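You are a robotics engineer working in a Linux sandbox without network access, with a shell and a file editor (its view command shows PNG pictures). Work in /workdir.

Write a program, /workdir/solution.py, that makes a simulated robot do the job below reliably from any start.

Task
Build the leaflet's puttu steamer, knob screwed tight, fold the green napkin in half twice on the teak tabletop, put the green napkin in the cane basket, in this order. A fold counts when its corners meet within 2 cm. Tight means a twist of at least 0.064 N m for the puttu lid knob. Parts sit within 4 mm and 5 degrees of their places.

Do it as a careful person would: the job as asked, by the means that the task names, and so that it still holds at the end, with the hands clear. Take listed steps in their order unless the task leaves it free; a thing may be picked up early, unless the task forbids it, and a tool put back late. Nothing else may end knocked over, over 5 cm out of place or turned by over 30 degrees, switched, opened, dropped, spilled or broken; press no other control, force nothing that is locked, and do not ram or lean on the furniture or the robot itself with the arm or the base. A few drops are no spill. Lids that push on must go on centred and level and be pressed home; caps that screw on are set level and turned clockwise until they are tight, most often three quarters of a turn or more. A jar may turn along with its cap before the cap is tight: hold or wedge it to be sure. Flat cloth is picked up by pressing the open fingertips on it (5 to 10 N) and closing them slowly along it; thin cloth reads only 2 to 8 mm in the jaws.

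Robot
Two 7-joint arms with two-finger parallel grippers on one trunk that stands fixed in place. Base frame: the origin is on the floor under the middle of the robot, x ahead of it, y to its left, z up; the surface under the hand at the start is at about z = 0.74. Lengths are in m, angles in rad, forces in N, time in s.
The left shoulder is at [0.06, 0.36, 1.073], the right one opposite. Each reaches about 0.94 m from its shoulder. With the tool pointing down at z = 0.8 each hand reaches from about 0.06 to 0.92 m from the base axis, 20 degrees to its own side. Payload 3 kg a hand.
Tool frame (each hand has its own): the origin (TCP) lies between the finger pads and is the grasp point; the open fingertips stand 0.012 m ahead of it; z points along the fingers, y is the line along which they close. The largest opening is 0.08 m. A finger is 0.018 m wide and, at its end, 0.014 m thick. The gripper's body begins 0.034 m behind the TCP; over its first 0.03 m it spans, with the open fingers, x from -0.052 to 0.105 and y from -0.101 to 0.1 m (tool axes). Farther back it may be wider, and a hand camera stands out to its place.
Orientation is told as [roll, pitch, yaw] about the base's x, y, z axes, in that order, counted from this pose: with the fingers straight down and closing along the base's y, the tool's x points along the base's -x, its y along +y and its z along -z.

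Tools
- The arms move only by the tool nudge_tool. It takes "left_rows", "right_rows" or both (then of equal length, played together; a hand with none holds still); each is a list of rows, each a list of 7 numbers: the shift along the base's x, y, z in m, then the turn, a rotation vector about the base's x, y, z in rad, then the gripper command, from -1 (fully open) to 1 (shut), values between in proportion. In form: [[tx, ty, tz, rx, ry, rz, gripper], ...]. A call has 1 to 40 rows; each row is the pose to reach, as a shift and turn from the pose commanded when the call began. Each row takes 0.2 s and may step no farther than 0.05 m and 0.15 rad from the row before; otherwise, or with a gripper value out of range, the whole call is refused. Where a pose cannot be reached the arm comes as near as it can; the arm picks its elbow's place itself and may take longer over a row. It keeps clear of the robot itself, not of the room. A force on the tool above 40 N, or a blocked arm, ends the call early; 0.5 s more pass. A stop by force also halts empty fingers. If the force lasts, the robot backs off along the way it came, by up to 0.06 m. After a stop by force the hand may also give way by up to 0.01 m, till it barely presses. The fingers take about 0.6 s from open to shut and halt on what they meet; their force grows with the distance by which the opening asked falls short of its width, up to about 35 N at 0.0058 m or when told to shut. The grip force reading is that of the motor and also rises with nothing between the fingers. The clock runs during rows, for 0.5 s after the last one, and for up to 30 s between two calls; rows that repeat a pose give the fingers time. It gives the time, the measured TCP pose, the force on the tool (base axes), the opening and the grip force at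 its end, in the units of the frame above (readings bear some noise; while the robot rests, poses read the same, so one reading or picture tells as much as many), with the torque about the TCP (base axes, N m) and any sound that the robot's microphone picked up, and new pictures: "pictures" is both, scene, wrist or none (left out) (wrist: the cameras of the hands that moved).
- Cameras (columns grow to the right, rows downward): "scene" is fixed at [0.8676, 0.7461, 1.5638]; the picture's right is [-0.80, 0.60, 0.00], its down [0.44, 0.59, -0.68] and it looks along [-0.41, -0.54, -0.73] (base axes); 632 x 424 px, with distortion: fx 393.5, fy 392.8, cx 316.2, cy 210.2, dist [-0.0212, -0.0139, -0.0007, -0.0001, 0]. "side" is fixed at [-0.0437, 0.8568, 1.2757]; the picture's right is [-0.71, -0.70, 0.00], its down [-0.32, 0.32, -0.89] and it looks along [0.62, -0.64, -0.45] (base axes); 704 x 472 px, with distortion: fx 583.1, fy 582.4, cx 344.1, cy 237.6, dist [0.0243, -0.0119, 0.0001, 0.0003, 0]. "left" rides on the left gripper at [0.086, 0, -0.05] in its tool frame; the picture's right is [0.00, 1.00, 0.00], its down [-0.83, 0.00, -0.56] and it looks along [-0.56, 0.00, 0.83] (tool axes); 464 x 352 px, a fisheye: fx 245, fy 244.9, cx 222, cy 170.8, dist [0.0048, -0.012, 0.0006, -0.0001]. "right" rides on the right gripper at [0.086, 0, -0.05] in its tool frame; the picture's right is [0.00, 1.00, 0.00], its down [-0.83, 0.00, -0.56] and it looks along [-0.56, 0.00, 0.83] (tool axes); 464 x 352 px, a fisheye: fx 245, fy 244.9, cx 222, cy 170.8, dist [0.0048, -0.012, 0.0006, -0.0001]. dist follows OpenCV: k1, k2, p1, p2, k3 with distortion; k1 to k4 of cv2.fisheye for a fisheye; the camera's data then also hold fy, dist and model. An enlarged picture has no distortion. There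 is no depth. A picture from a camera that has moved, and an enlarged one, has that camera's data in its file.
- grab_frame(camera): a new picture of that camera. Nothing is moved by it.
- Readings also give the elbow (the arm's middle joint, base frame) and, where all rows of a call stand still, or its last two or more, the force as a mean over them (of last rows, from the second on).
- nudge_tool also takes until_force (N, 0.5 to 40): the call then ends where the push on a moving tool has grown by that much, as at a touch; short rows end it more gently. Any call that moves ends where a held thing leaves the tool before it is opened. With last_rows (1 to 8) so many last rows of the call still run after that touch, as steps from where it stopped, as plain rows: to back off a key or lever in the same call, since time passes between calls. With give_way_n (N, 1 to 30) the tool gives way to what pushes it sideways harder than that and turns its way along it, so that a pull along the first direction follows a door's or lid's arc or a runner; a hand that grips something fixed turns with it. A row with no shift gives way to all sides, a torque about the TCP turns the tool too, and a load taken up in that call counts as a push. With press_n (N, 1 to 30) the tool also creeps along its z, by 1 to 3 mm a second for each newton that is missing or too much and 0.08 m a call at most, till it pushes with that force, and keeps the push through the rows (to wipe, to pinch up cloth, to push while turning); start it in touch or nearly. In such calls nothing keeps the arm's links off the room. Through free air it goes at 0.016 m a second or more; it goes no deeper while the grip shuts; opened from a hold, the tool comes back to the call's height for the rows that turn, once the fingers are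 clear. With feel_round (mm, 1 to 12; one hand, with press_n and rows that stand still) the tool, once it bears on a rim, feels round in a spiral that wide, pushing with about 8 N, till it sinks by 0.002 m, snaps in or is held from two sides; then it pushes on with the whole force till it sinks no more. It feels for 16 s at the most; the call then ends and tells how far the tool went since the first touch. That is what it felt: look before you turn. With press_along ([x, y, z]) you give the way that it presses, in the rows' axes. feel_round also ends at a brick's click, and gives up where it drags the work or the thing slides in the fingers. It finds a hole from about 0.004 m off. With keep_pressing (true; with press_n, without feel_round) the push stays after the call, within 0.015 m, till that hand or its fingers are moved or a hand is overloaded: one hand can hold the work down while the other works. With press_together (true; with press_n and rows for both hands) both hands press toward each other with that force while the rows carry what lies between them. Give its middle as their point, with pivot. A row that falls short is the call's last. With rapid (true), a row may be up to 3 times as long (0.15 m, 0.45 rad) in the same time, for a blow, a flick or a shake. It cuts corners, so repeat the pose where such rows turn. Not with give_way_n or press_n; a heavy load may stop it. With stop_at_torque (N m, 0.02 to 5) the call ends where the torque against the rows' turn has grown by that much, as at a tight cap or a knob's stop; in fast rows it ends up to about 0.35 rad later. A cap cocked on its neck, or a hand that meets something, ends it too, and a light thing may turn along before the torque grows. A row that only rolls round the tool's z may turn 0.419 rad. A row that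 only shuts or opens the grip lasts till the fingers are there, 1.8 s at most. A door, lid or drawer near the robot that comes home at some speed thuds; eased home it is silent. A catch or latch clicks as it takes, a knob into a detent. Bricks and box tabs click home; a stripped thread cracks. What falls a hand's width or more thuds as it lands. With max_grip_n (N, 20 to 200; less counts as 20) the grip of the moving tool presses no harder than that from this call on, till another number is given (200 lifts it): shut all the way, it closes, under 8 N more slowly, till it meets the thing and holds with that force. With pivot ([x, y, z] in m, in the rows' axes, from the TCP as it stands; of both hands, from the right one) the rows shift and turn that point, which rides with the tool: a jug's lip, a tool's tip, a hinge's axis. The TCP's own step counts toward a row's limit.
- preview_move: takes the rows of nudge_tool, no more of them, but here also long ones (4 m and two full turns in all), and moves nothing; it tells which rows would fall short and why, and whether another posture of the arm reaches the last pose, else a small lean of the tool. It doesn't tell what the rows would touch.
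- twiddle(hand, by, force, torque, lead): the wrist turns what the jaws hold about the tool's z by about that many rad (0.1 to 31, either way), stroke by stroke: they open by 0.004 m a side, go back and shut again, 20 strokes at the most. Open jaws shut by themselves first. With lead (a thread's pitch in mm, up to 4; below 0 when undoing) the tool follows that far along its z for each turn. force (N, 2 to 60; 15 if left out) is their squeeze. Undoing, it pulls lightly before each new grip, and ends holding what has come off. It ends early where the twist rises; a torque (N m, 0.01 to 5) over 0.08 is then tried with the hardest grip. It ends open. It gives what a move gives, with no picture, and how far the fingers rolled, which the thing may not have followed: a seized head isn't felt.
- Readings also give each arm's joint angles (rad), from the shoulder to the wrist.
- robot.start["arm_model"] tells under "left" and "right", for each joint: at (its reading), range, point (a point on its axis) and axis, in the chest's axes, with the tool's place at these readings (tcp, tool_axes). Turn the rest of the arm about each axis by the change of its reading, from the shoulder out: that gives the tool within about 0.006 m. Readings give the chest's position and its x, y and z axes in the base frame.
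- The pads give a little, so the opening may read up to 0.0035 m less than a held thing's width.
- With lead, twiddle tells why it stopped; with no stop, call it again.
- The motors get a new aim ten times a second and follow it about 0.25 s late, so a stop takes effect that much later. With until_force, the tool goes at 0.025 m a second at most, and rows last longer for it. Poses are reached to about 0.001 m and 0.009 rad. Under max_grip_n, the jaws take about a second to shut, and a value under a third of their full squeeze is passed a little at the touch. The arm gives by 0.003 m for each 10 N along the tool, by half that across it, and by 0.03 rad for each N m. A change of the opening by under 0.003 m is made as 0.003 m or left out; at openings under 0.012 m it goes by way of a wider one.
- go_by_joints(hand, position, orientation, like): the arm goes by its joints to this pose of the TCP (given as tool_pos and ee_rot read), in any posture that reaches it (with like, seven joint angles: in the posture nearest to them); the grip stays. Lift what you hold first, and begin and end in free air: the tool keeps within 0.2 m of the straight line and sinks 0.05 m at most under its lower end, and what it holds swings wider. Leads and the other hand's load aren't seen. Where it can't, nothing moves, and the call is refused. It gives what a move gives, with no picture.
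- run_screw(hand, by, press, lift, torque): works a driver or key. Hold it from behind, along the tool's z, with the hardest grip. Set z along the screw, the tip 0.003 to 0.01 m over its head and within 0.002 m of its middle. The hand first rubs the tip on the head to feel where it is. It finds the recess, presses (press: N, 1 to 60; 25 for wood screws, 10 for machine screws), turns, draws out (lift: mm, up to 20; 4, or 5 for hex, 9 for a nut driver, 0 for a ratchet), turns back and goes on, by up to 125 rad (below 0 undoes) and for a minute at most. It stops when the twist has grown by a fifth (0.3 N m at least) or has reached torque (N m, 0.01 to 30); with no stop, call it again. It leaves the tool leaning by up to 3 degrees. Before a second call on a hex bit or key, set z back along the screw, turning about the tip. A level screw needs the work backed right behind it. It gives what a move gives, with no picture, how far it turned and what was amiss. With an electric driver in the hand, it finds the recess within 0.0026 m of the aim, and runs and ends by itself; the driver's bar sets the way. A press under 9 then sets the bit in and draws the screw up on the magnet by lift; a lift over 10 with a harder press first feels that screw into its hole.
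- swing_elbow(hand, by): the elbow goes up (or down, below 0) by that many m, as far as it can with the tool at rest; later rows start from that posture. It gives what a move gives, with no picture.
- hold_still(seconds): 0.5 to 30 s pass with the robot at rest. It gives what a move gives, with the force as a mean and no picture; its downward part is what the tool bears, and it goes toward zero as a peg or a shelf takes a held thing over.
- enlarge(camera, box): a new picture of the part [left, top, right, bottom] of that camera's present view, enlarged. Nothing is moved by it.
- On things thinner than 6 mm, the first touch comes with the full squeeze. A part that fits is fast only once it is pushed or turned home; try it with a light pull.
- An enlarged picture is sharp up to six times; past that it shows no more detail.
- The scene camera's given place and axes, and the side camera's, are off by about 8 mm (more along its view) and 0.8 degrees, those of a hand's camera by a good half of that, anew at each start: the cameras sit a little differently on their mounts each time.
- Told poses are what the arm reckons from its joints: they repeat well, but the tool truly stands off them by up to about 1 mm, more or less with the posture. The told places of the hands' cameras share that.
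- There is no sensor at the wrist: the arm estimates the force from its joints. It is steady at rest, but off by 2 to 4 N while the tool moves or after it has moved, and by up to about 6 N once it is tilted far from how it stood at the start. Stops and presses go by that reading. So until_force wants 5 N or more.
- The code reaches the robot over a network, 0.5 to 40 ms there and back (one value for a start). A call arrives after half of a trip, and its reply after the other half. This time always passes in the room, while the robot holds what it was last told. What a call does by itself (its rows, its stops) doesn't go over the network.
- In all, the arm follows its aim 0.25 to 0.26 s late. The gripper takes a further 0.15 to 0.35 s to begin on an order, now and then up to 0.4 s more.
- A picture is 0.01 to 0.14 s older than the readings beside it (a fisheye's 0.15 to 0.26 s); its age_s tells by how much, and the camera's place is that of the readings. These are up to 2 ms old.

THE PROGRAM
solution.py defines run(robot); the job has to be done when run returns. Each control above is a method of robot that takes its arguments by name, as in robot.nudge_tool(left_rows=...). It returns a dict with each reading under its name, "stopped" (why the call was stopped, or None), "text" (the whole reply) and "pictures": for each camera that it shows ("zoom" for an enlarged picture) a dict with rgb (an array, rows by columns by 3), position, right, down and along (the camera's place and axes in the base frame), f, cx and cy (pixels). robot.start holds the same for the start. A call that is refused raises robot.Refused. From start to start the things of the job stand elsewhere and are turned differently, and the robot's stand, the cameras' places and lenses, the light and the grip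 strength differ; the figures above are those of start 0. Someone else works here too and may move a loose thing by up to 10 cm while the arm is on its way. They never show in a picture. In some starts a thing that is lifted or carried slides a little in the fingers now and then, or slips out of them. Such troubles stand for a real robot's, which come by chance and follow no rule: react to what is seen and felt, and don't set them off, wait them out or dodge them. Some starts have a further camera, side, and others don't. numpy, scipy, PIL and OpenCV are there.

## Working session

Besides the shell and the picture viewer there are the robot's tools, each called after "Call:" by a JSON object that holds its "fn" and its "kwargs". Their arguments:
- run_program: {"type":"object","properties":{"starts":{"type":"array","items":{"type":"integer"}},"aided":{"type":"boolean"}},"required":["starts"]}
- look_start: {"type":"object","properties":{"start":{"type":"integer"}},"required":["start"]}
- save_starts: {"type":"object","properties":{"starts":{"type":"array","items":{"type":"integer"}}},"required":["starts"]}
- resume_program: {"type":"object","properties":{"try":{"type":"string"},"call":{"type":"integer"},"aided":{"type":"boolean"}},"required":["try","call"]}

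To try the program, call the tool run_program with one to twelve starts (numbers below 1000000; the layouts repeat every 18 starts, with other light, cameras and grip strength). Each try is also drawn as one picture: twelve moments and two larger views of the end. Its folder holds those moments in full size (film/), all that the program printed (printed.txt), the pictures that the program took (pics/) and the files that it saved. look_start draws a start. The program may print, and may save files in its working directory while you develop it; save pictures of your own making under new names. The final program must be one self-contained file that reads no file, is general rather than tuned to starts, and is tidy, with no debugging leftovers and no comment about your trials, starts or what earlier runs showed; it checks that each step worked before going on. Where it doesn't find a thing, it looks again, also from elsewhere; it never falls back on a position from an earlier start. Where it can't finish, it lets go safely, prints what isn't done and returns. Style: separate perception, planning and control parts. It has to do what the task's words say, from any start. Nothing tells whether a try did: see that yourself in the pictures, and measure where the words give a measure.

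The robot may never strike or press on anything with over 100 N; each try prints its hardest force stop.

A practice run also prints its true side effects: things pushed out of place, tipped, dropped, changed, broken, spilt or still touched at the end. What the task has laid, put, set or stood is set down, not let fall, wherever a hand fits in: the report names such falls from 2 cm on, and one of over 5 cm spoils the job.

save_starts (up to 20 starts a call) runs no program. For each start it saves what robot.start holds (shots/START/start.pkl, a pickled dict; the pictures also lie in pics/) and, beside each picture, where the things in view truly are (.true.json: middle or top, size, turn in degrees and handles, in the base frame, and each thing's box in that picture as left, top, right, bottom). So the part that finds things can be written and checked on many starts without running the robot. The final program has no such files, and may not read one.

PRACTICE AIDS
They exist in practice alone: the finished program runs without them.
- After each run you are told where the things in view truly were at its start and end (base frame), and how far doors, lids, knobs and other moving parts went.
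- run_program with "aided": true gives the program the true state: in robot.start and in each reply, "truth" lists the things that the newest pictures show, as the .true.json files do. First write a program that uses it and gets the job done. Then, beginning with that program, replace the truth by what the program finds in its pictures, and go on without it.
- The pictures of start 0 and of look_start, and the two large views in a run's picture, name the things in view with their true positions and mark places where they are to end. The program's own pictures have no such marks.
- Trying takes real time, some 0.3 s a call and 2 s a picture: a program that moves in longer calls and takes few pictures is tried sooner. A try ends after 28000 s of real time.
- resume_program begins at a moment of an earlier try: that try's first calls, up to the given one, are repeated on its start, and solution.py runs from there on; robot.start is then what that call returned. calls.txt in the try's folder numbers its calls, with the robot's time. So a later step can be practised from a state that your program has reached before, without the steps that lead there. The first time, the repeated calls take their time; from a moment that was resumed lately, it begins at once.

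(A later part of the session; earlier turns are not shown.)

```bash
cd /workdir; wc -l src/*.py; cat src/66_cloth.py
```

```text
   119 src/00_geometry.py
   122 src/10_camera.py
   146 src/20_shapes.py
    90 src/22_fit.py
   277 src/24_room.py
   207 src/30_napkin.py
    54 src/40_kinematics.py
   184 src/42_clearance.py
   195 src/44_grasps.py
   267 src/46_lays.py
   140 src/47_spreading.py
   181 src/48_folding.py
   118 src/60_rig.py
   145 src/62_pilot.py
   281 src/64_steamer.py
   264 src/66_cloth.py
    19 src/90_main.py
  2809 total
# ---------------------------------------------------------------------------
# Control: the napkin
# ---------------------------------------------------------------------------

PINCH_FORCE, STROKING_FORCE, TAUT_FORCE = 8, 4, 5
LEAST_CLOTH, MOST_CLOTH = 0.0008, 0.006
CLOSING_DIP = 0.015
MOST_MOVES = 30


class Folder:
    """Spreads the napkin, folds it and puts it in the basket.

    It is spread by hanging it from pinches and laying it down again. The first fold is made by hanging it from
    the ends of a midline, the second by carrying one end over onto the other. `folds` holds a frame for each
    fold made, whose x the fold faces.
    """

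    def __init__(self, pilot):
        self.pilot, self.rig, self.room = pilot, pilot.rig, pilot.room
        self.folds, self.shunned = [], []
        self.last_held, self.lay_count, self.stroked_faults, self.ironed = None, 0, np.inf, False

    def see(self, points):
        self.view = self.pilot.look(points, 0.07, (0.52, 0.46, 0.58), (1.5, 1.35, 1.2))
        napkin = Napkin(Plan(self.view, points.min(axis=0) - 0.09, points.max(axis=0) + 0.09, TABLE + 0.002), self.room.front)
        self.room.napkin = napkin.outline[::10]
        return napkin

    def look(self):
        """The napkin as it lies now, sought where it was last known to be and then over the whole table."""
        sightings = itertools.chain([self.room.napkin], map(rough_napkin, self.pilot.overviews()))
        for points in filter(len, sightings):
            with contextlib.suppress(StepFailed):
                for _ in range(2):
                    napkin = self.see(points)
                    if napkin.whole:
                        return napkin
                    points = self.room.napkin
        raise StepFailed("the napkin cannot be seen whole")

    def find_basket(self):
        room = self.room
        room.basket = find_basket(self.pilot.look(room.basket @ (BASKET.corners * (1.3, 1.3, 1)), 0.08, (0.52, 0.46, 0.58), (1.5, 1.35, 1.2, 1.05)))

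    def approach(self, picks, opening):
        """Bring the open hands just over their pinches; two hands come in from their own sides."""
        rig, space = self.rig, self.pilot.space()
        if len(picks) == 1:
            self.pilot.park(other(*picks))
        for hand, pick in picks.items():
            aside = (vec(0, 0.06 if hand == "left" else -0.06, 0) + 0.05 * level(pick.R[:, 0])) * (len(picks) - 1)
            options = [space.lifted(hand, pick.shifted(aside * share), height) for share in (1, 0.5, 0) for height in (0.9, 0.98, 0.85)]
            self.pilot.travel(hand, options[np.argmax(space.ease(hand, options, FULL_OPENING)[0].clip(None, 0.5))])
        rig.opening.update({hand: opening for hand in picks})
        rig.glide({hand: [pick.raised(0.06)] for hand, pick in picks.items()})

    def work_jaws(self, hands, openings, ahead, dip=0.0):
        """Take the fingers through the openings.

        The hands follow along ahead, so that the trailing fingers stay in place, and tip so as to dip the leading ones.
        """
        rig, steps = self.rig, {}
        for hand in hands:
            shares = (np.array(openings) - rig.opening[hand]) / (openings[-1] - rig.opening[hand])
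            change = np.r_[ahead * (openings[-1] - rig.opening[hand]) / 2, dip * np.cross(UP, ahead)]
            steps[hand] = [(rig.pose(hand).nudged(share * change), opening) for share, opening in zip(shares, openings)]
        return rig.play(steps, go_on=True)

    def pinch(self, carry):
        """Press the fingertips on the cloth and close them."""
        rig, hang, picks = self.rig, carry.hang, carry.picks
        rig.glide({hand: [pick.raised(0.003)] for hand, pick in picks.items()}, within=0.0014, lever=0.16, speed=0.12)
        unloaded, opening = rig.loads(picks), hang.opening
        for attempt in range(5):
            rig.bear_down(unloaded, PINCH_FORCE, 0.003 * (attempt == 0))
            openings = np.linspace(opening, 0.014, int(max(opening - 0.014, 0) / (0.005 if hang.pinned else 0.009)) + 1)[1:]
            jammed = self.work_jaws(picks, [*openings, 0.0, 0.0], hang.edge.R[:, 0] * hang.pinned, CLOSING_DIP * (attempt == 0))["stopped"]
            opening = min(map(rig.width, picks))
            if not jammed or opening < 0.012:
                break
            rig.opening.update({hand: rig.width(hand) for hand in picks})
        for _ in range(3):
            if max(map(rig.width, picks)) > MOST_CLOTH:
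                rig.jaws(picks, 0.0, 0.0)
        if not self.holding(picks):
            raise StepFailed("a pinch came up empty")

    def holding(self, hands):
        return all(self.rig.width(hand) > LEAST_CLOTH for hand in hands)

    def draw_taut(self, carry):
        """Part the hands till the held edge pulls; gives the span at which it is straight but not strained."""
        rig = self.rig
        tops = {hand: path[:1] for hand, path in carry.descent(carry.widest_span()).items()}
        pulled = rig.follow(tops, speed=0.02, until_force=TAUT_FORCE)["stopped"]
        return max(carry.hang.span, norm(rig.pose("left").p - rig.pose("right").p) - 0.015 * bool(pulled))

    def smooth_out(self, carry, ahead):
        """Open the fingers on the cloth: the trailing ones stay in place while the leading ones stroke it out ahead."""
        rig, space, hands = self.rig, self.pilot.space(), list(carry.sides)
        openings = (carry.hang.opening - 0.008,) * carry.hang.pinned + (0.044, 0.034)
        widest = next((opening for opening in openings if has_way_ahead(space, list(map(rig.pose, hands)), ahead, opening)), PARTING)
        if not carry.hang.pinned:
            rig.bear_down(rig.loads(hands), STROKING_FORCE, 0.003)
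        self.work_jaws(hands, [*np.arange(0.012, widest - 0.003, 0.008), widest, widest], ahead)

    def brush_out(self, hands, ahead):
        """Let go of an edge that is curled back over the cloth, and brush it out flat as far as there is room."""
        rig, space = self.rig, self.pilot.space()
        poses = [rig.pose(hand) for hand in hands]
        opening, way = next((choice for choice in ((BRUSH_OPENING, BRUSH), (PARTING, BRUSH), (PARTING, BRUSH / 2))
                             if has_way_ahead(space, poses, ahead, *choice)), (PARTING, 0.0))
        slope = poses[0].R[:, 1] * np.sign(poses[0].R[:, 1] @ ahead)
        self.work_jaws(hands, [*np.arange(0.014, opening - 0.003, 0.008), opening, opening], slope)
        rig.follow({hand: [rig.pose(hand).shifted(ahead * way)] for hand in hands}, speed=0.04)

    def lift_off(self, hands):
        """Part the fingers, if they are still shut, and take them away."""
        rig = self.rig
        if min(rig.opening[hand] for hand in hands) < PARTING:
            rig.jaws(hands, 0.014, PARTING, PARTING)
        rig.follow({hand: [rig.pose(hand).raised(0.05)] for hand in hands}, speed=0.1)
        rig.opening.update({hand: FULL_OPENING for hand in hands})
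        rig.follow({hand: [rig.pose(hand).shifted(0.04 * level(rig.pose(hand).R[:, 0]) + UP * 0.08)] for hand in hands})

    def miss(self, paths, stop):
        return max(norm(path[stop].p - self.rig.pose(hand).p) for hand, path in paths.items())

    def lower(self, carry, descent):
        """Follow the descent; where the hands cannot, they go back down the way that they came."""
        self.rig.follow(descent, speed=0.12, rest=1, go_on=True)
        if self.miss(descent, -1) > 0.02:
            trail = {hand: [carry.picks[hand].raised(0.015), *hoist, *descent[hand]] for hand, hoist in carry.hoist.items()}
            nearest = min(range(len(next(iter(trail.values())))), key=lambda stop: self.miss(trail, stop))
            self.rig.follow({hand: path[max(0, nearest - 1)::-1] for hand, path in trail.items()}, speed=0.12, go_on=True)
            raise StepFailed("the hands could not follow their way")
        if not self.holding(descent):
            raise StepFailed("the napkin slipped out of the fingers")

    def peel(self, carry):
        """Raise a pinned edge a little; it is put down again unless the table is bare where it lay."""
        rig, hands = self.rig, list(carry.sides)
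        rig.follow(carry.peel, speed=0.08, rest=1, go_on=True)
        covered = [green_share(self.pilot.glance(hand), spots) for hand, spots in carry.vacated.items() if len(spots) > 50]
        if not self.holding(hands) or max(covered, default=0) > 0.1:
            rig.follow(carry.hands([carry.held.raised(0.02), carry.held.raised(0.004)], carry.hang.span), speed=0.08, go_on=True)
            self.smooth_out(carry, carry.held.R[:, 0])
            raise StepFailed("a layer stayed on the table")

    def carry_out(self, carry):
        """Take the napkin up and lay it down as planned; if that fails, it is set down and let go."""
        hang, hands, hoist = carry.hang, list(carry.sides), carry.hoist
        turning_over, ahead = isinstance(carry, Turnover), carry.lay.end.R[:, 0]
        self.approach(carry.picks, hang.opening)
        self.ironed = False
        try:
            self.pinch(carry)
            if turning_over:
                self.peel(carry)
            self.rig.follow(hoist, speed=0.1 if hang.pinned else 0.16, rest=0 if turning_over else 4, go_on=True)
            if not turning_over:
                self.room.napkin = carry.lay.end @ hang.footprint
            is_up = self.holding(hands) and self.miss(hoist, -1) < 0.01
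            self.lower(carry, carry.descent(self.draw_taut(carry) if hang.slack and is_up else hang.span))
            if turning_over or hang.flipped:
                self.brush_out(hands, -ahead if turning_over else ahead)
            else:
                self.smooth_out(carry, ahead)
        finally:
            self.lift_off(hands)

    def stroke(self, hand, path):
        """Pass the shut fingers just over the cloth."""
        rig, (first, last) = self.rig, path
        self.approach({hand: first}, 0.0)
        rig.glide({hand: [first.raised(0.02)]}, within=0.001)
        rig.follow({hand: [first, last, last.raised(0.03)]}, speed=0.06)
        rig.opening[hand] = FULL_OPENING
        rig.follow({hand: [last.raised(0.1)]})

    def open_flaps(self, lines):
        hand = LOOKER
        for line in lines:
            if stroke := plan_stroke(self.pilot.space(), line, STROKE_HEIGHT, hand):
                hand = stroke[0]
                self.stroke(*stroke)

    def iron(self, napkin):
        self.ironed = True
        if stroke := plan_ironing(self.pilot.space(), napkin, self.folds):
            self.stroke(*stroke)

    def relay(self, carry):
        """Lay the napkin out anew; the next hang has to be another one than this."""
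        if carry is None:
            self.shunned = []
            raise StepFailed("the hands have no room to take the napkin")
        self.shunned.append(carry.hang)
        self.lay_count, self.stroked_faults = self.lay_count + 1, np.inf
        self.carry_out(carry)
        self.shunned, self.last_held = [replace(carry.hang, edge=carry.lay.end)], carry.lay.end

    def improve(self, napkin):
        """One move on a napkin that is not folded: spread it, open its corners or, once it is flat, fold it."""
        space, carry = self.pilot.space(), None
        if napkin.is_folded(0):
            sheet = Sheet(napkin)
            lines, faults = stroke_lines(sheet), (sheet.gaps[:, 1:] - 0.008).clip(0).sum()
            if lines and faults < 0.6 * self.stroked_faults and sheet.gaps.max() > FLAT_ENOUGH:
                self.stroked_faults = faults
                self.open_flaps(lines)
                return
            carry = plan_first_fold(space, sheet, FLAT_ENOUGH + 0.001 * np.clip(self.lay_count - 3, 0, 2), self.last_held)
            if carry:
                self.carry_out(carry)
                self.folds, self.shunned = [carry.lay.end], []
                return
            carry = plan_smoothing(space, sheet, self.shunned)
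        self.relay(carry or plan_spreading(space, napkin, self.shunned))

    def fold_again(self, napkin):
        carry = plan_second_fold(self.pilot.space(), napkin, self.folds[0], self.shunned)
        if carry is None:
            self.folds = []
            raise StepFailed("the hands have no room for the second fold")
        self.shunned.append(carry.hang)
        self.carry_out(carry)
        self.folds, self.shunned = [*self.folds, carry.fold], []

    def stow(self, napkin):
        carry = plan_stowing(self.pilot.space(), spine_hang(napkin, self.folds[0]))
        if carry is None:
            self.folds = []
            raise StepFailed("the hands have no room to put the napkin in the basket")
        self.carry_out(carry)
        self.folds = [carry.lay.end @ carry.hang.edge.inverse() @ fold for fold in self.folds]

    def advance(self):
        """Look at the napkin and make the next move; tells whether it lies folded in the basket."""
        napkin = self.look()
        while self.folds and not napkin.is_folded(len(self.folds)):
            print(f"Fold {len(self.folds)} is not neat and has to be made again.")
            self.folds.pop()
        if len(self.folds) == 2 and not self.ironed:
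            self.iron(napkin)
            return False
        if len(self.folds) == 2:
            self.find_basket()
            if self.room.in_basket(napkin.outline).all():
                return True
        (self.improve, self.fold_again, self.stow)[len(self.folds)](napkin)
        return False

    def fold_and_stow(self):
        for _ in range(MOST_MOVES):
            try:
                if self.advance():
                    return
            except StepFailed as trouble:
                print(f"Handling the napkin: {trouble}.")
        raise StepFailed("the napkin did not come to lie folded in the basket")
```

```bash
cd /workdir; cat src/46_lays.py src/48_folding.py
```

```text
# ---------------------------------------------------------------------------
# Planning: hanging the napkin up and laying it down
# ---------------------------------------------------------------------------

PINCH_OPENING, PARTING = 0.05, 0.024
TOUCH_HEIGHT = 0.0135
BRUSH, BRUSH_OPENING, RAKE = 0.04, 0.04, 0.25
NARROWEST_SPAN, WIDEST_SPAN = 0.122, 0.42
JAMMING_REACH = 0.45


@dataclass(frozen=True, eq=False)
class Hang:
    """A way to hang the napkin from both ends of a line, or from one point where the span is 0.

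    The edge is the level pose of the line's middle, with x toward the side that is to lead when the cloth is laid.
    Length, width and offset (along y) are those of the hanging cloth, which is taut somewhere between the span and
    the span plus the slack. The tools tip by the dip, so that a finger on the bare table bears as well as one on
    the cloth, tip further by the rake as they come down, and lean apart by their splays. Pinned, the trailing finger holds the layers in place while the
    leading one closes. Flipped, the cloth comes down on its other face.
    """
    edge: Pose
    span: float
    length: float
    width: float
    slack: float = 0.0
    offset: float = 0.0
    opening: float = PINCH_OPENING
    dip: float = 0.015
    rake: float = 0.0
    splays: tuple = None
    pinned: bool = False
    flipped: bool = False

    def reversed(self):
        """The same hang with the other face leading."""
        return replace(self, edge=self.edge @ frame(np.zeros(3), np.pi), offset=-self.offset, dip=-self.dip, rake=-RAKE, flipped=True)

    @property
    def points(self):
        return self.edge @ np.outer((0.5, -0.5), (0, self.span, 0))

    @property
    def is_hem(self):
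        return self.span > 0.2 and self.slack < 0.05

    def apart(self, other):
        return min(norm(self.points - other.points[::way]).max() for way in (1, -1))

    @property
    def footprint(self):
        x, y = np.meshgrid(np.linspace(-self.length, 0.02, 9), np.linspace(-0.5, 0.5, 9))
        return np.c_[x.ravel(), y.ravel() * self.width + self.offset, np.zeros(x.size)]


def along(edge, ahead, height=0.0):
    return edge @ frame(vec(ahead, 0, height), 0)


def hang_between(first, second, length, width, **details):
    """The hang whose leading side lies to the right of the way from the second point to the first."""
    edge = frame(at_height((first + second) / 2, TABLE), heading(first - second) - np.pi / 2)
    return Hang(edge, norm(level(first - second)), length, width, **details)


def fingertips(tool, opening):
    return tool @ np.array(list(itertools.product((-0.009, 0.012), (-opening / 2 - 0.016, opening / 2 + 0.016), (FINGERTIP,))))


def pinching(room, hang, side):
    """The tool pose, camera outward, at one end (side 1 or -1) of the hang's line."""
    splay = hang.splays[side < 0] if hang.splays else np.interp(hang.span, (0.0, NARROWEST_SPAN, 0.15, 0.21), (0.0, 0.2, 0.2, 0.0))
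    axes = turn(vec(0, hang.dip, 0)) @ pointing_down(-side * np.pi / 2, (0, -side * splay))
    tool = hang.edge @ Pose(vec(FINGERTIP * hang.dip, side * hang.span / 2, TOUCH_HEIGHT + 0.0075 * splay + 0.011 * abs(hang.dip)), axes)
    return tool.raised(room.floor(fingertips(tool, hang.opening)).max() - TABLE)


@dataclass(frozen=True, eq=False)
class Lay:
    """The frame where the held edge ends, and how far behind it the cloth hangs at first.

    A ploughing lay lets the lower hem hang down beyond the table's front edge and draws it over that edge,
    which opens corners that are turned under.
    """
    end: Pose
    run: float
    merit: float = 0.0
    plough: bool = False

    def edges(self, length):
        """The frames that the held edge passes as the cloth is drawn out and down."""
        if self.plough:
            stops = [(-self.run, length + 0.04), (-self.run, length - 0.05), (0.15 - self.run, length - 0.08), (-0.13, 0.14)]
        else:
            stops = [(0.035 - self.run, length + 0.03), (0.14 - self.run, length - 0.04)]
        return [along(self.end, x, z - TOUCH_HEIGHT) for x, z in [*stops, (0, 0.035), (0, TOUCH_HEIGHT + 0.004)]]


@dataclass(frozen=True, eq=False)
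class Carry:
    """A hang with its hands {hand: side}, its lay, and the turn from the one to the other."""
    space: Space
    hang: Hang
    sides: dict
    lay: Lay = None
    sweep: float = 0.0

    def hands(self, edges, span, rake=0.0):
        """The paths of the hands that hold the edge in these frames."""
        hangs = [replace(self.hang, edge=edge, span=span, dip=self.hang.dip + np.interp(edge.p[2] - TABLE, (0.03, 0.13), (rake, 0))) for edge in edges]
        return {hand: [self.space.relaxed(hand, pinching(self.space.room, hang, side)) for hang in hangs] for hand, side in self.sides.items()}

    @property
    def picks(self):
        return {hand: pinching(self.space.room, self.hang, side) for hand, side in self.sides.items()}

    @property
    def held(self):
        """The frame of the edge once the fingers have closed."""
        return along(self.hang.edge, -self.hang.pinned * self.hang.opening / 2)

    @property
    def hoist(self):
        """The paths from the pinches to where the cloth hangs ready to be laid."""
        hang, top = self.hang, self.lay.edges(self.hang.length)[0].p
        edge = along(self.held, -0.02 * hang.pinned)
        clear = at_height(edge.p, top[2] - 0.02)
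        count = int(max(abs(self.sweep) / 0.3, norm(top - clear) / 0.15)) + 1
        edges = [edge.raised(0.03 + 0.015 * hang.pinned), Pose((edge.p + 2 * clear) / 3, edge.R)]
        edges += [frame(clear + share * (top - clear), heading(edge.R[:, 0]) + share * self.sweep) for share in np.linspace(0, 1, count + 1)]
        return self.hands(edges, hang.span)

    def descent(self, span):
        return self.hands(self.lay.edges(self.hang.length), span, self.hang.rake)

    def widest_span(self):
        """The span up to which the hands can be parted and still lay the cloth."""
        spans = self.hang.span + self.hang.slack * np.linspace(1, 0, 5)
        return next((span for span in spans if self.space.path_ease(self.descent(span), 0.03) > 0), self.hang.span)


def has_way_ahead(space, poses, ahead, opening, beyond=0.0):
    """Whether the hands can open ahead, the trailing fingers staying in place, and go on beyond that without meeting anything."""
    ends = [pose.shifted(ahead * (opening / 2 + beyond)) for pose in poses]
    floors = [space.room.floor(fingertips(end, opening + 0.008)).max() - space.room.floor(fingertips(pose, 0.0)).max() for pose, end in zip(poses, ends)]
    return max(floors) <= 0 and space.hand_room(ends, opening).min() > 0.005


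def table_lays(room, hang, drag, on_teak):
    """The lays after which the cloth lies free on the table."""
    lane = (room.basket.p[1] + room.board.p[1]) / 2
    x, y, angles = (grid.ravel() for grid in np.meshgrid(room.front + np.arange(0.1, 0.36, 0.015), lane + np.arange(-0.15, 0.35, 0.02),
                                                         np.arange(48) * np.pi / 24))
    turns = turn(np.outer(angles, UP))
    ends = np.c_[x, y, np.full(len(x), TABLE)] + turns[:, :, 0] * hang.length / 2
    rim = hang.footprint[np.pad(np.zeros((7, 7), bool), 1, constant_values=True).ravel()]
    covered = ends[:, None] + rim @ turns.transpose(0, 2, 1)
    free = room.is_open_table(covered, 0.008).all(axis=1) & ~room.in_basket(covered, 0.008).any(axis=1)
    for pose in room.parts.values():
        free &= norm((covered - pose.p)[..., :2]).min(axis=1) > 0.09
    if on_teak:
        free &= ~room.on_board(covered, 0.012).any(axis=1)
    ends, turns, covered = ends[free], turns[free], covered[free]
    swept = covered - turns[:, None, :, 0] * (drag + 0.03)
    merits = -3 * room.on_board(covered, 0.02).mean(axis=1) - 3 * room.in_basket(swept, 0.01).mean(axis=1)
    merits -= 0.3 * room.in_basket(covered, 0.03).any(axis=1) + 0.3 * ~room.is_open_table(covered, 0.025).all(axis=1)
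    merits -= 3 * (~room.is_open_table(swept) & (swept[..., 0] > room.front)).mean(axis=1)
    return [Lay(Pose(end, R), hang.length + drag + 0.07, merit) for end, R, merit in zip(ends, turns, merits)]


def ploughing(room, hang, lays, gain):
    """Those of the lays that lead away from the table's front edge, begun beyond that edge."""
    ploughs = []
    for lay in lays:
        ahead = lay.end.R[0, 0]
        run = ((lay.end @ hang.footprint[8::9])[:, 0].max() - 0.02 * ahead - room.front + 0.025) / max(ahead, 0.01)
        if ahead > 0.95 and run < hang.length + 0.16:
            ploughs.append(replace(lay, run=run, merit=lay.merit + gain, plough=True))
    return ploughs


def thinned(lays, count):
    """So many of the lays, spread over all headings, the better ones first."""
    groups = {}
    for lay in sorted(lays, key=lambda lay: -lay.merit - 0.3 * np.sin(9973 * lay.end.p.sum())):
        groups.setdefault((round(heading(lay.end.R[:, 0]), 2), lay.plough), []).append(lay)
    return [lay for row in itertools.zip_longest(*groups.values()) for lay in row if lay][:count]


def hold_eases(space, hangs, sides):
    """For each hang, how easily the hands {hand: side} can be at the ends of its line."""
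    eases, joints = [], {}
    for hand, side in sides.items():
        poses = [pinching(space.room, hang, side) for hang in hangs]
        ease, joints[hand] = (space.ease if len(sides) == 2 else space.lone_ease)(hand, poses, hangs[0].opening)
        eases.append(ease)
    if len(sides) == 2:
        eases += [space.mutual_ease(joints), np.array([10 * (sides["left"] * hang.edge.R[1, 1] + 0.3) for hang in hangs])]
    return np.min(eases, axis=0)


def pick_eases(space, hangs, sides):
    """As hold_eases, but the fingertips of each hand have to bear on one surface.

    Close to its shoulder, a finger that slides outward under pressure tends to jam.
    """
    tips = np.array([[fingertips(pinching(space.room, hang, side), hang.opening) for side in sides.values()] for hang in hangs])
    even = (np.ptp(space.room.floor(tips), axis=2) == 0) & space.room.is_open_table(tips.mean(axis=2), 0.012)
    outward = (tips.mean(axis=2) - [space.arms[hand].shoulder for hand in sides]) * (1, 1, 0)
    slides = np.array([-hang.edge.R[:, 0] * hang.pinned for hang in hangs])
    jams = (norm(outward) < JAMMING_REACH) & ((unit(outward) * slides[:, None]).sum(axis=2) > 0.2)
    return np.where(even.all(axis=1), np.minimum(hold_eases(space, hangs, sides), np.where(jams.any(axis=1), 0.02, 1)), -1)


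def brush_eases(space, hangs, sides):
    """As hold_eases, but the fingertips have to be clear of the board and the basket, and the arms may fall a little short."""
    tips = np.array([[fingertips(pinching(space.room, hang, side), hang.opening) for side in sides.values()] for hang in hangs])
    return np.where(space.room.floor(tips).max(axis=(1, 2)) == TABLE, hold_eases(space, hangs, sides) + 0.5, -1)


def hand_choices(hang):
    if hang.span:
        return [{"left": side, "right": -side} for side in (1, -1)]
    return [{hand: side} for hand in HANDS for side in (1, -1)]


def best_pick_eases(space, hangs):
    return np.max([pick_eases(space, hangs, sides) for sides in hand_choices(hangs[0])], axis=0)


def plan_carry(space, hang, lays, sequel=None):
    """The best way to carry the hang to one of the lays, or None; sequel rates lays by what is to follow them."""
    choices = [(sides, ease) for sides in hand_choices(hang) if (ease := pick_eases(space, [hang], sides)[0]) > 0]
    lays = thinned(lays(), 260) if choices else []
    if not lays:
        return None
    merits = np.array([lay.merit for lay in lays]) + (sequel(lays) if sequel else 0)
    tops, ends = [lay.edges(hang.length)[0] for lay in lays], [along(lay.end, 0.015, 0.004) for lay in lays]
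    laid_span, ranked = hang.span + hang.slack / 2, []
    for sides, pick_ease in choices:
        carry, eases = Carry(space, hang, sides), []
        for edges in (ends, tops):
            rated = {hand: space.ease(hand, path, 0.03) for hand, path in carry.hands(edges, laid_span, hang.rake).items()}
            joints = {hand: rows for hand, (_, rows) in rated.items()}
            eases += [ease for ease, _ in rated.values()] + ([space.mutual_ease(joints)] if hang.span else [])
        ease = np.min(eases, axis=0)
        hand, pick = next(iter(carry.picks.items()))
        arm = space.arms[hand]
        rough = arm.yaw(joints[hand]) - arm.yaw(arm.solve([pick])[0])
        for i in np.flatnonzero((ease > 0) & np.isfinite(merits)):
            sweep = rough[i] + wrap(heading(ends[i].R[:, 0]) - heading(hang.edge.R[:, 0]) - rough[i])
            ranked.append((merits[i] + 0.7 * ease[i] + pick_ease - 0.1 * abs(sweep), replace(carry, lay=lays[i], sweep=sweep)))
    for _, carry in sorted(ranked, key=lambda entry: -entry[0])[:25]:
        hoist, descent = carry.hoist, carry.descent(hang.span)
        if space.path_ease({hand: hoist[hand] + descent[hand] for hand in carry.sides}, 0.0) > 0:
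            return carry
    return None


def first_feasible(space, hangs, lays, sequel=None):
    for hang in hangs:
        carry = plan_carry(space, hang, functools.partial(lays, hang), sequel and functools.partial(sequel, hang))
        if carry:
            return carry
    return None


# ---------------------------------------------------------------------------
# Planning: folding the napkin and stowing it
# ---------------------------------------------------------------------------

CREASE_INSET, CREASE_OPENING, FOLD_DRAG = 0.018, 0.065, 0.04
LOOP, LOOP_OPENING, LOOP_DIP = 0.042, 0.052, 0.04
IRON_HEIGHT = 0.005
OVERSHOOT = vec(0.007, 0.004)
LOOSE_INSET, JOINED_INSET = 0.026, 0.012
LEANS = ((0.0, 0.15), (0.15, 0.0), (0.0, 0.3), (0.15, 0.15), (0.2, 0.3))


def edge_hang(loose, joined, middle, leans):
    """The hang from loops of all layers at an edge of the folded napkin.

    The edge runs from loose corners to an end of the first fold; the leans are those of the left and the right hand.
    """
    across, span = unit(level(joined - loose)), norm(joined - loose) - LOOSE_INSET - JOINED_INSET
    outward = np.cross(across, UP) * np.sign(np.cross(across, UP) @ (loose - middle))
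    edge = frame(at_height(loose + across * (LOOSE_INSET + span / 2), TABLE), heading(outward))
    return Hang(along(edge, LOOP_OPENING / 2 - LOOP), span, HALF - 0.025, HALF, opening=LOOP_OPENING, dip=LOOP_DIP,
                splays=leans if outward[0] > 0 else leans[::-1], pinned=True)


@dataclass(frozen=True, eq=False)
class Turnover(Carry):
    """A fold made by carrying the held edge over onto the opposite one; the lay's end is where the pinches come down.

    First the napkin is drawn back by the lay's run, which brings a far edge within reach.
    """

    @property
    def start(self):
        return along(self.held, self.lay.run)

    @property
    def peel(self):
        """The paths that raise the pinched edge and leave the rest of the cloth where it is."""
        return self.hands([along(self.held, -0.004, 0.018), along(self.held, -0.022, 0.045)], self.hang.span)

    @property
    def vacated(self):
        """For each hand, points of the table that are bare once it has peeled a pinned edge off it."""
        x, y = (grid.ravel() for grid in np.meshgrid(np.linspace(0.004, 0.03, 14), np.linspace(-0.02, 0.02, 20)))
        spots = {hand: self.held @ np.c_[x, side * self.hang.span / 2 + y, 0 * x] for hand, side in self.sides.items()}
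        return {hand: points[self.space.room.is_open_table(points, 0.005)] for hand, points in spots.items()}

    @property
    def hoist(self):
        return self.hands([along(self.start, -0.012, 0.03)] * bool(self.lay.run) + [along(self.start, -0.022, 0.045)], self.hang.span)

    def descent(self, span):
        """An arch so low that the lying half is not pulled."""
        way = norm(self.lay.end.p - self.start.p)
        arch = [(0.045, 0.07), (0.09, 0.105), (way / 2, 0.125), (way - 0.075, 0.1), (way - 0.03, 0.06), (way - 0.005, 0.025), (way, 0.005)]
        edges = [self.start.blend(self.lay.end, gone / way).raised(height) for gone, height in arch]
        rising, falling = self.hands(edges[:2], span), self.hands(edges[2:], span, self.hang.rake)
        return {hand: rising[hand] + falling[hand] for hand in self.sides}

    @property
    def drawn_back(self):
        return replace(self.hang, edge=along(self.start, -0.012, 0.03), opening=0.0)

    @property
    def landing(self):
        return replace(self.hang, edge=self.lay.end.raised(0.005), opening=0.0, dip=self.hang.dip + self.hang.rake)

    @property
    def brush_end(self):
        """The hang of the hands once they have opened and brushed the loops out."""
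        return replace(self.landing, edge=along(self.lay.end, -BRUSH - BRUSH_OPENING / 2), opening=BRUSH_OPENING)

    @property
    def fold(self):
        return self.start.blend(self.lay.end, 0.5)


def turnover(space, taken, target, leans, rake, drag):
    """The turnover from one edge (loose end, joined end) of the strip to the other."""
    middle = (taken.mean(axis=0) + target.mean(axis=0)) / 2
    hang, under = (edge_hang(*edge, middle, leans) for edge in (taken, target))
    to_loose = np.sign(under.edge.R[:, 1] @ (target[0] - target[1]))
    end = under.edge @ frame(vec(OVERSHOOT[0] - LOOP_OPENING / 2, to_loose * (OVERSHOOT[1] + (under.span - hang.span) / 2), 0), np.pi)
    left = 1 if hang.edge.R[0, 0] > 0 else -1
    return Turnover(space, replace(hang, rake=rake), {"left": left, "right": -left}, Lay(along(end, drag), drag))


def turnover_merits(space, options):
    """For each turnover, how well it can be made: easy for the arms, with upright tools and no dragging."""
    room, eases = space.room, np.full(len(options), -1.0)
    lying = np.array([option.fold @ option.hang.footprint for option in options])
    free = ~(room.on_board(lying, 0.005) | room.in_basket(lying, 0.005) | ~room.is_open_table(lying)).any(axis=1)
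    for left in (1, -1):
        chosen = np.flatnonzero(free & [left * option.hang.edge.R[0, 0] > 0.8 for option in options])
        eases[chosen] = 1.0
        for stage, rate in (("hang", pick_eases), ("landing", hold_eases), ("brush_end", brush_eases), ("drawn_back", hold_eases)):
            if len(chosen):
                eases[chosen] = np.minimum(eases[chosen], rate(space, [getattr(options[i], stage) for i in chosen], {"left": left, "right": -left}))
                chosen = chosen[eases[chosen] > 0]
    costs = np.array([2 * sum(option.hang.splays) + option.hang.rake + 7 * option.lay.run for option in options])
    return np.where(eases > 0, 3 * eases.clip(None, 0.7) - costs, -np.inf)


def plan_first_fold(space, sheet, tolerance, last_held):
    """The fold hung from a midline, laid on the teak where the second fold can be made.

    The hem that lands underneath has to be flat, or it would be tucked in; it should not be the one last held.
    """
    def sequel(least, _, lays):
        best = np.full(len(lays), -np.inf)
        edges = np.array([[(0.024 - HALF, way * HALF, 0), (0.02, way * HALF, 0)] for way in (1, -1)])
        for drag, (taken, target), leans, rake in itertools.product((0.0, 0.04, 0.08, 0.12), (edges, edges[::-1]), LEANS[:3], (0.0, RAKE)):
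            if best.max() < 1.6 - 6 * drag or not drag:
                options = [turnover(space, lay.end @ taken, lay.end @ target, leans, rake, drag) for lay in lays]
                best = np.maximum(best, turnover_merits(space, options))
        return np.where(best > least, best, -np.inf)

    def lays(hang):
        return [lay for lay in table_lays(space.room, hang, FOLD_DRAG, True) if abs(lay.end.R[1, 0]) > 0.85]

    ranked = []
    for k, (start, end) in enumerate(HEMS[:, [0, -1]]):
        under, over = sheet.gaps[k].max(), sheet.gaps[k - 2].max()
        if under < tolerance and over < tolerance + 0.004 and sheet.gaps.max() < tolerance + 0.012:
            hang = hang_between(*sheet.place(np.outer((0.5, -0.5), end - start)), HALF + FINGERTIP - CREASE_OPENING / 2, NAPKIN_SIDE,
                                opening=CREASE_OPENING, dip=0.0)
            likeness = hang.edge.R[:, 0] @ last_held.R[:, 0] if last_held else 0.0
            ranked.append((under + 0.5 * over + 0.008 * abs(likeness) + 0.003 * likeness, replace(hang, span=hang.span - 2 * CREASE_INSET)))
    hangs = [hang for _, hang in sorted(ranked, key=lambda entry: entry[0])]
    return first_feasible(space, hangs, lays, functools.partial(sequel, 0.3)) or first_feasible(space, hangs, lays, functools.partial(sequel, -2))


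def plan_second_fold(space, napkin, fold, shunned):
    """The turnover of a napkin whose first fold faces the x of that frame; it brings the loose corners exactly together."""
    ends = napkin.corners_round(fold)[[[3, 0], [2, 1]]]
    options = [turnover(space, *edges, *way) for edges in (ends, ends[::-1]) for way in itertools.product(LEANS, (0.0, RAKE), np.arange(0, 0.17, 0.02))]
    ranked = []
    for option, merit in zip(options, turnover_merits(space, options)):
        tried = sum(option.hang.apart(hang) < 0.06 for hang in shunned)
        if np.isfinite(merit):
            ranked.append((merit - 0.7 * tried + 0.2 * option.hang.edge.R[0, 0], option))
    for _, option in sorted(ranked, key=lambda entry: -entry[0]):
        hoist, descent = option.hoist, option.descent(option.hang.span)
        if space.path_ease({hand: hoist[hand] + descent[hand] for hand in HANDS}, 0.0) > 0:
            return option
    return None


def plan_ironing(space, napkin, folds):
    """The stroke that flattens the loose corners of the napkin, which is folded twice."""
    loose = min(napkin.corners_round(folds[1])[2:], key=lambda corner: corner @ folds[0].R[:, 0])
    outward = unit(level(loose - napkin.middle))
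    strokes = (plan_stroke(space, loose + np.outer((-0.08, beyond), outward), IRON_HEIGHT) for beyond in (0.015, 0.0, -0.012))
    return next(filter(None, strokes), None)


def spine_hang(napkin, first_fold):
    """The hang from a loop of all layers at the middle of the first fold, which leaves the loose corners untouched."""
    first, second = napkin.corners_round(first_fold)[:2]
    edge = frame(at_height((first + second) / 2, TABLE), heading(second - first) - np.pi / 2)
    return Hang(along(edge, LOOP_OPENING / 2 - LOOP), 0.0, HALF - 0.035, HALF, opening=LOOP_OPENING, dip=LOOP_DIP, pinned=True)


class Stowing(Lay):
    """A lay that comes down outside the basket and draws the cloth in over the rim, so that its layers trail flat."""

    def edges(self, length):
        stops = [(-self.run, length + 0.04), (0.07 - self.run, length - 0.03), (-0.15, 0.08), (-0.04, 0.07), (0, 0.04), (0, TOUCH_HEIGHT + 0.004)]
        return [along(self.end, x, z - TOUCH_HEIGHT) for x, z in stops]


def plan_stowing(space, hang):
    """The carry that lays the folded napkin squarely in the basket."""
    room, lays = space.room, []
    for quarter, skew, side in itertools.product(range(4), (-0.08, 0, 0.08), (-0.008, 0, 0.008)):
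        end = room.basket @ frame(np.zeros(3), quarter * np.pi / 2 + skew) @ frame(vec(0.06, side, 0), 0)
        off_table = not room.is_open_table(end @ vec(-0.25, 0, 0))
        lays.append(Stowing(end, 0.29, -2 * abs(skew) - 20 * abs(side) - 0.5 * off_table))
    return plan_carry(space, hang, lambda: lays)
```

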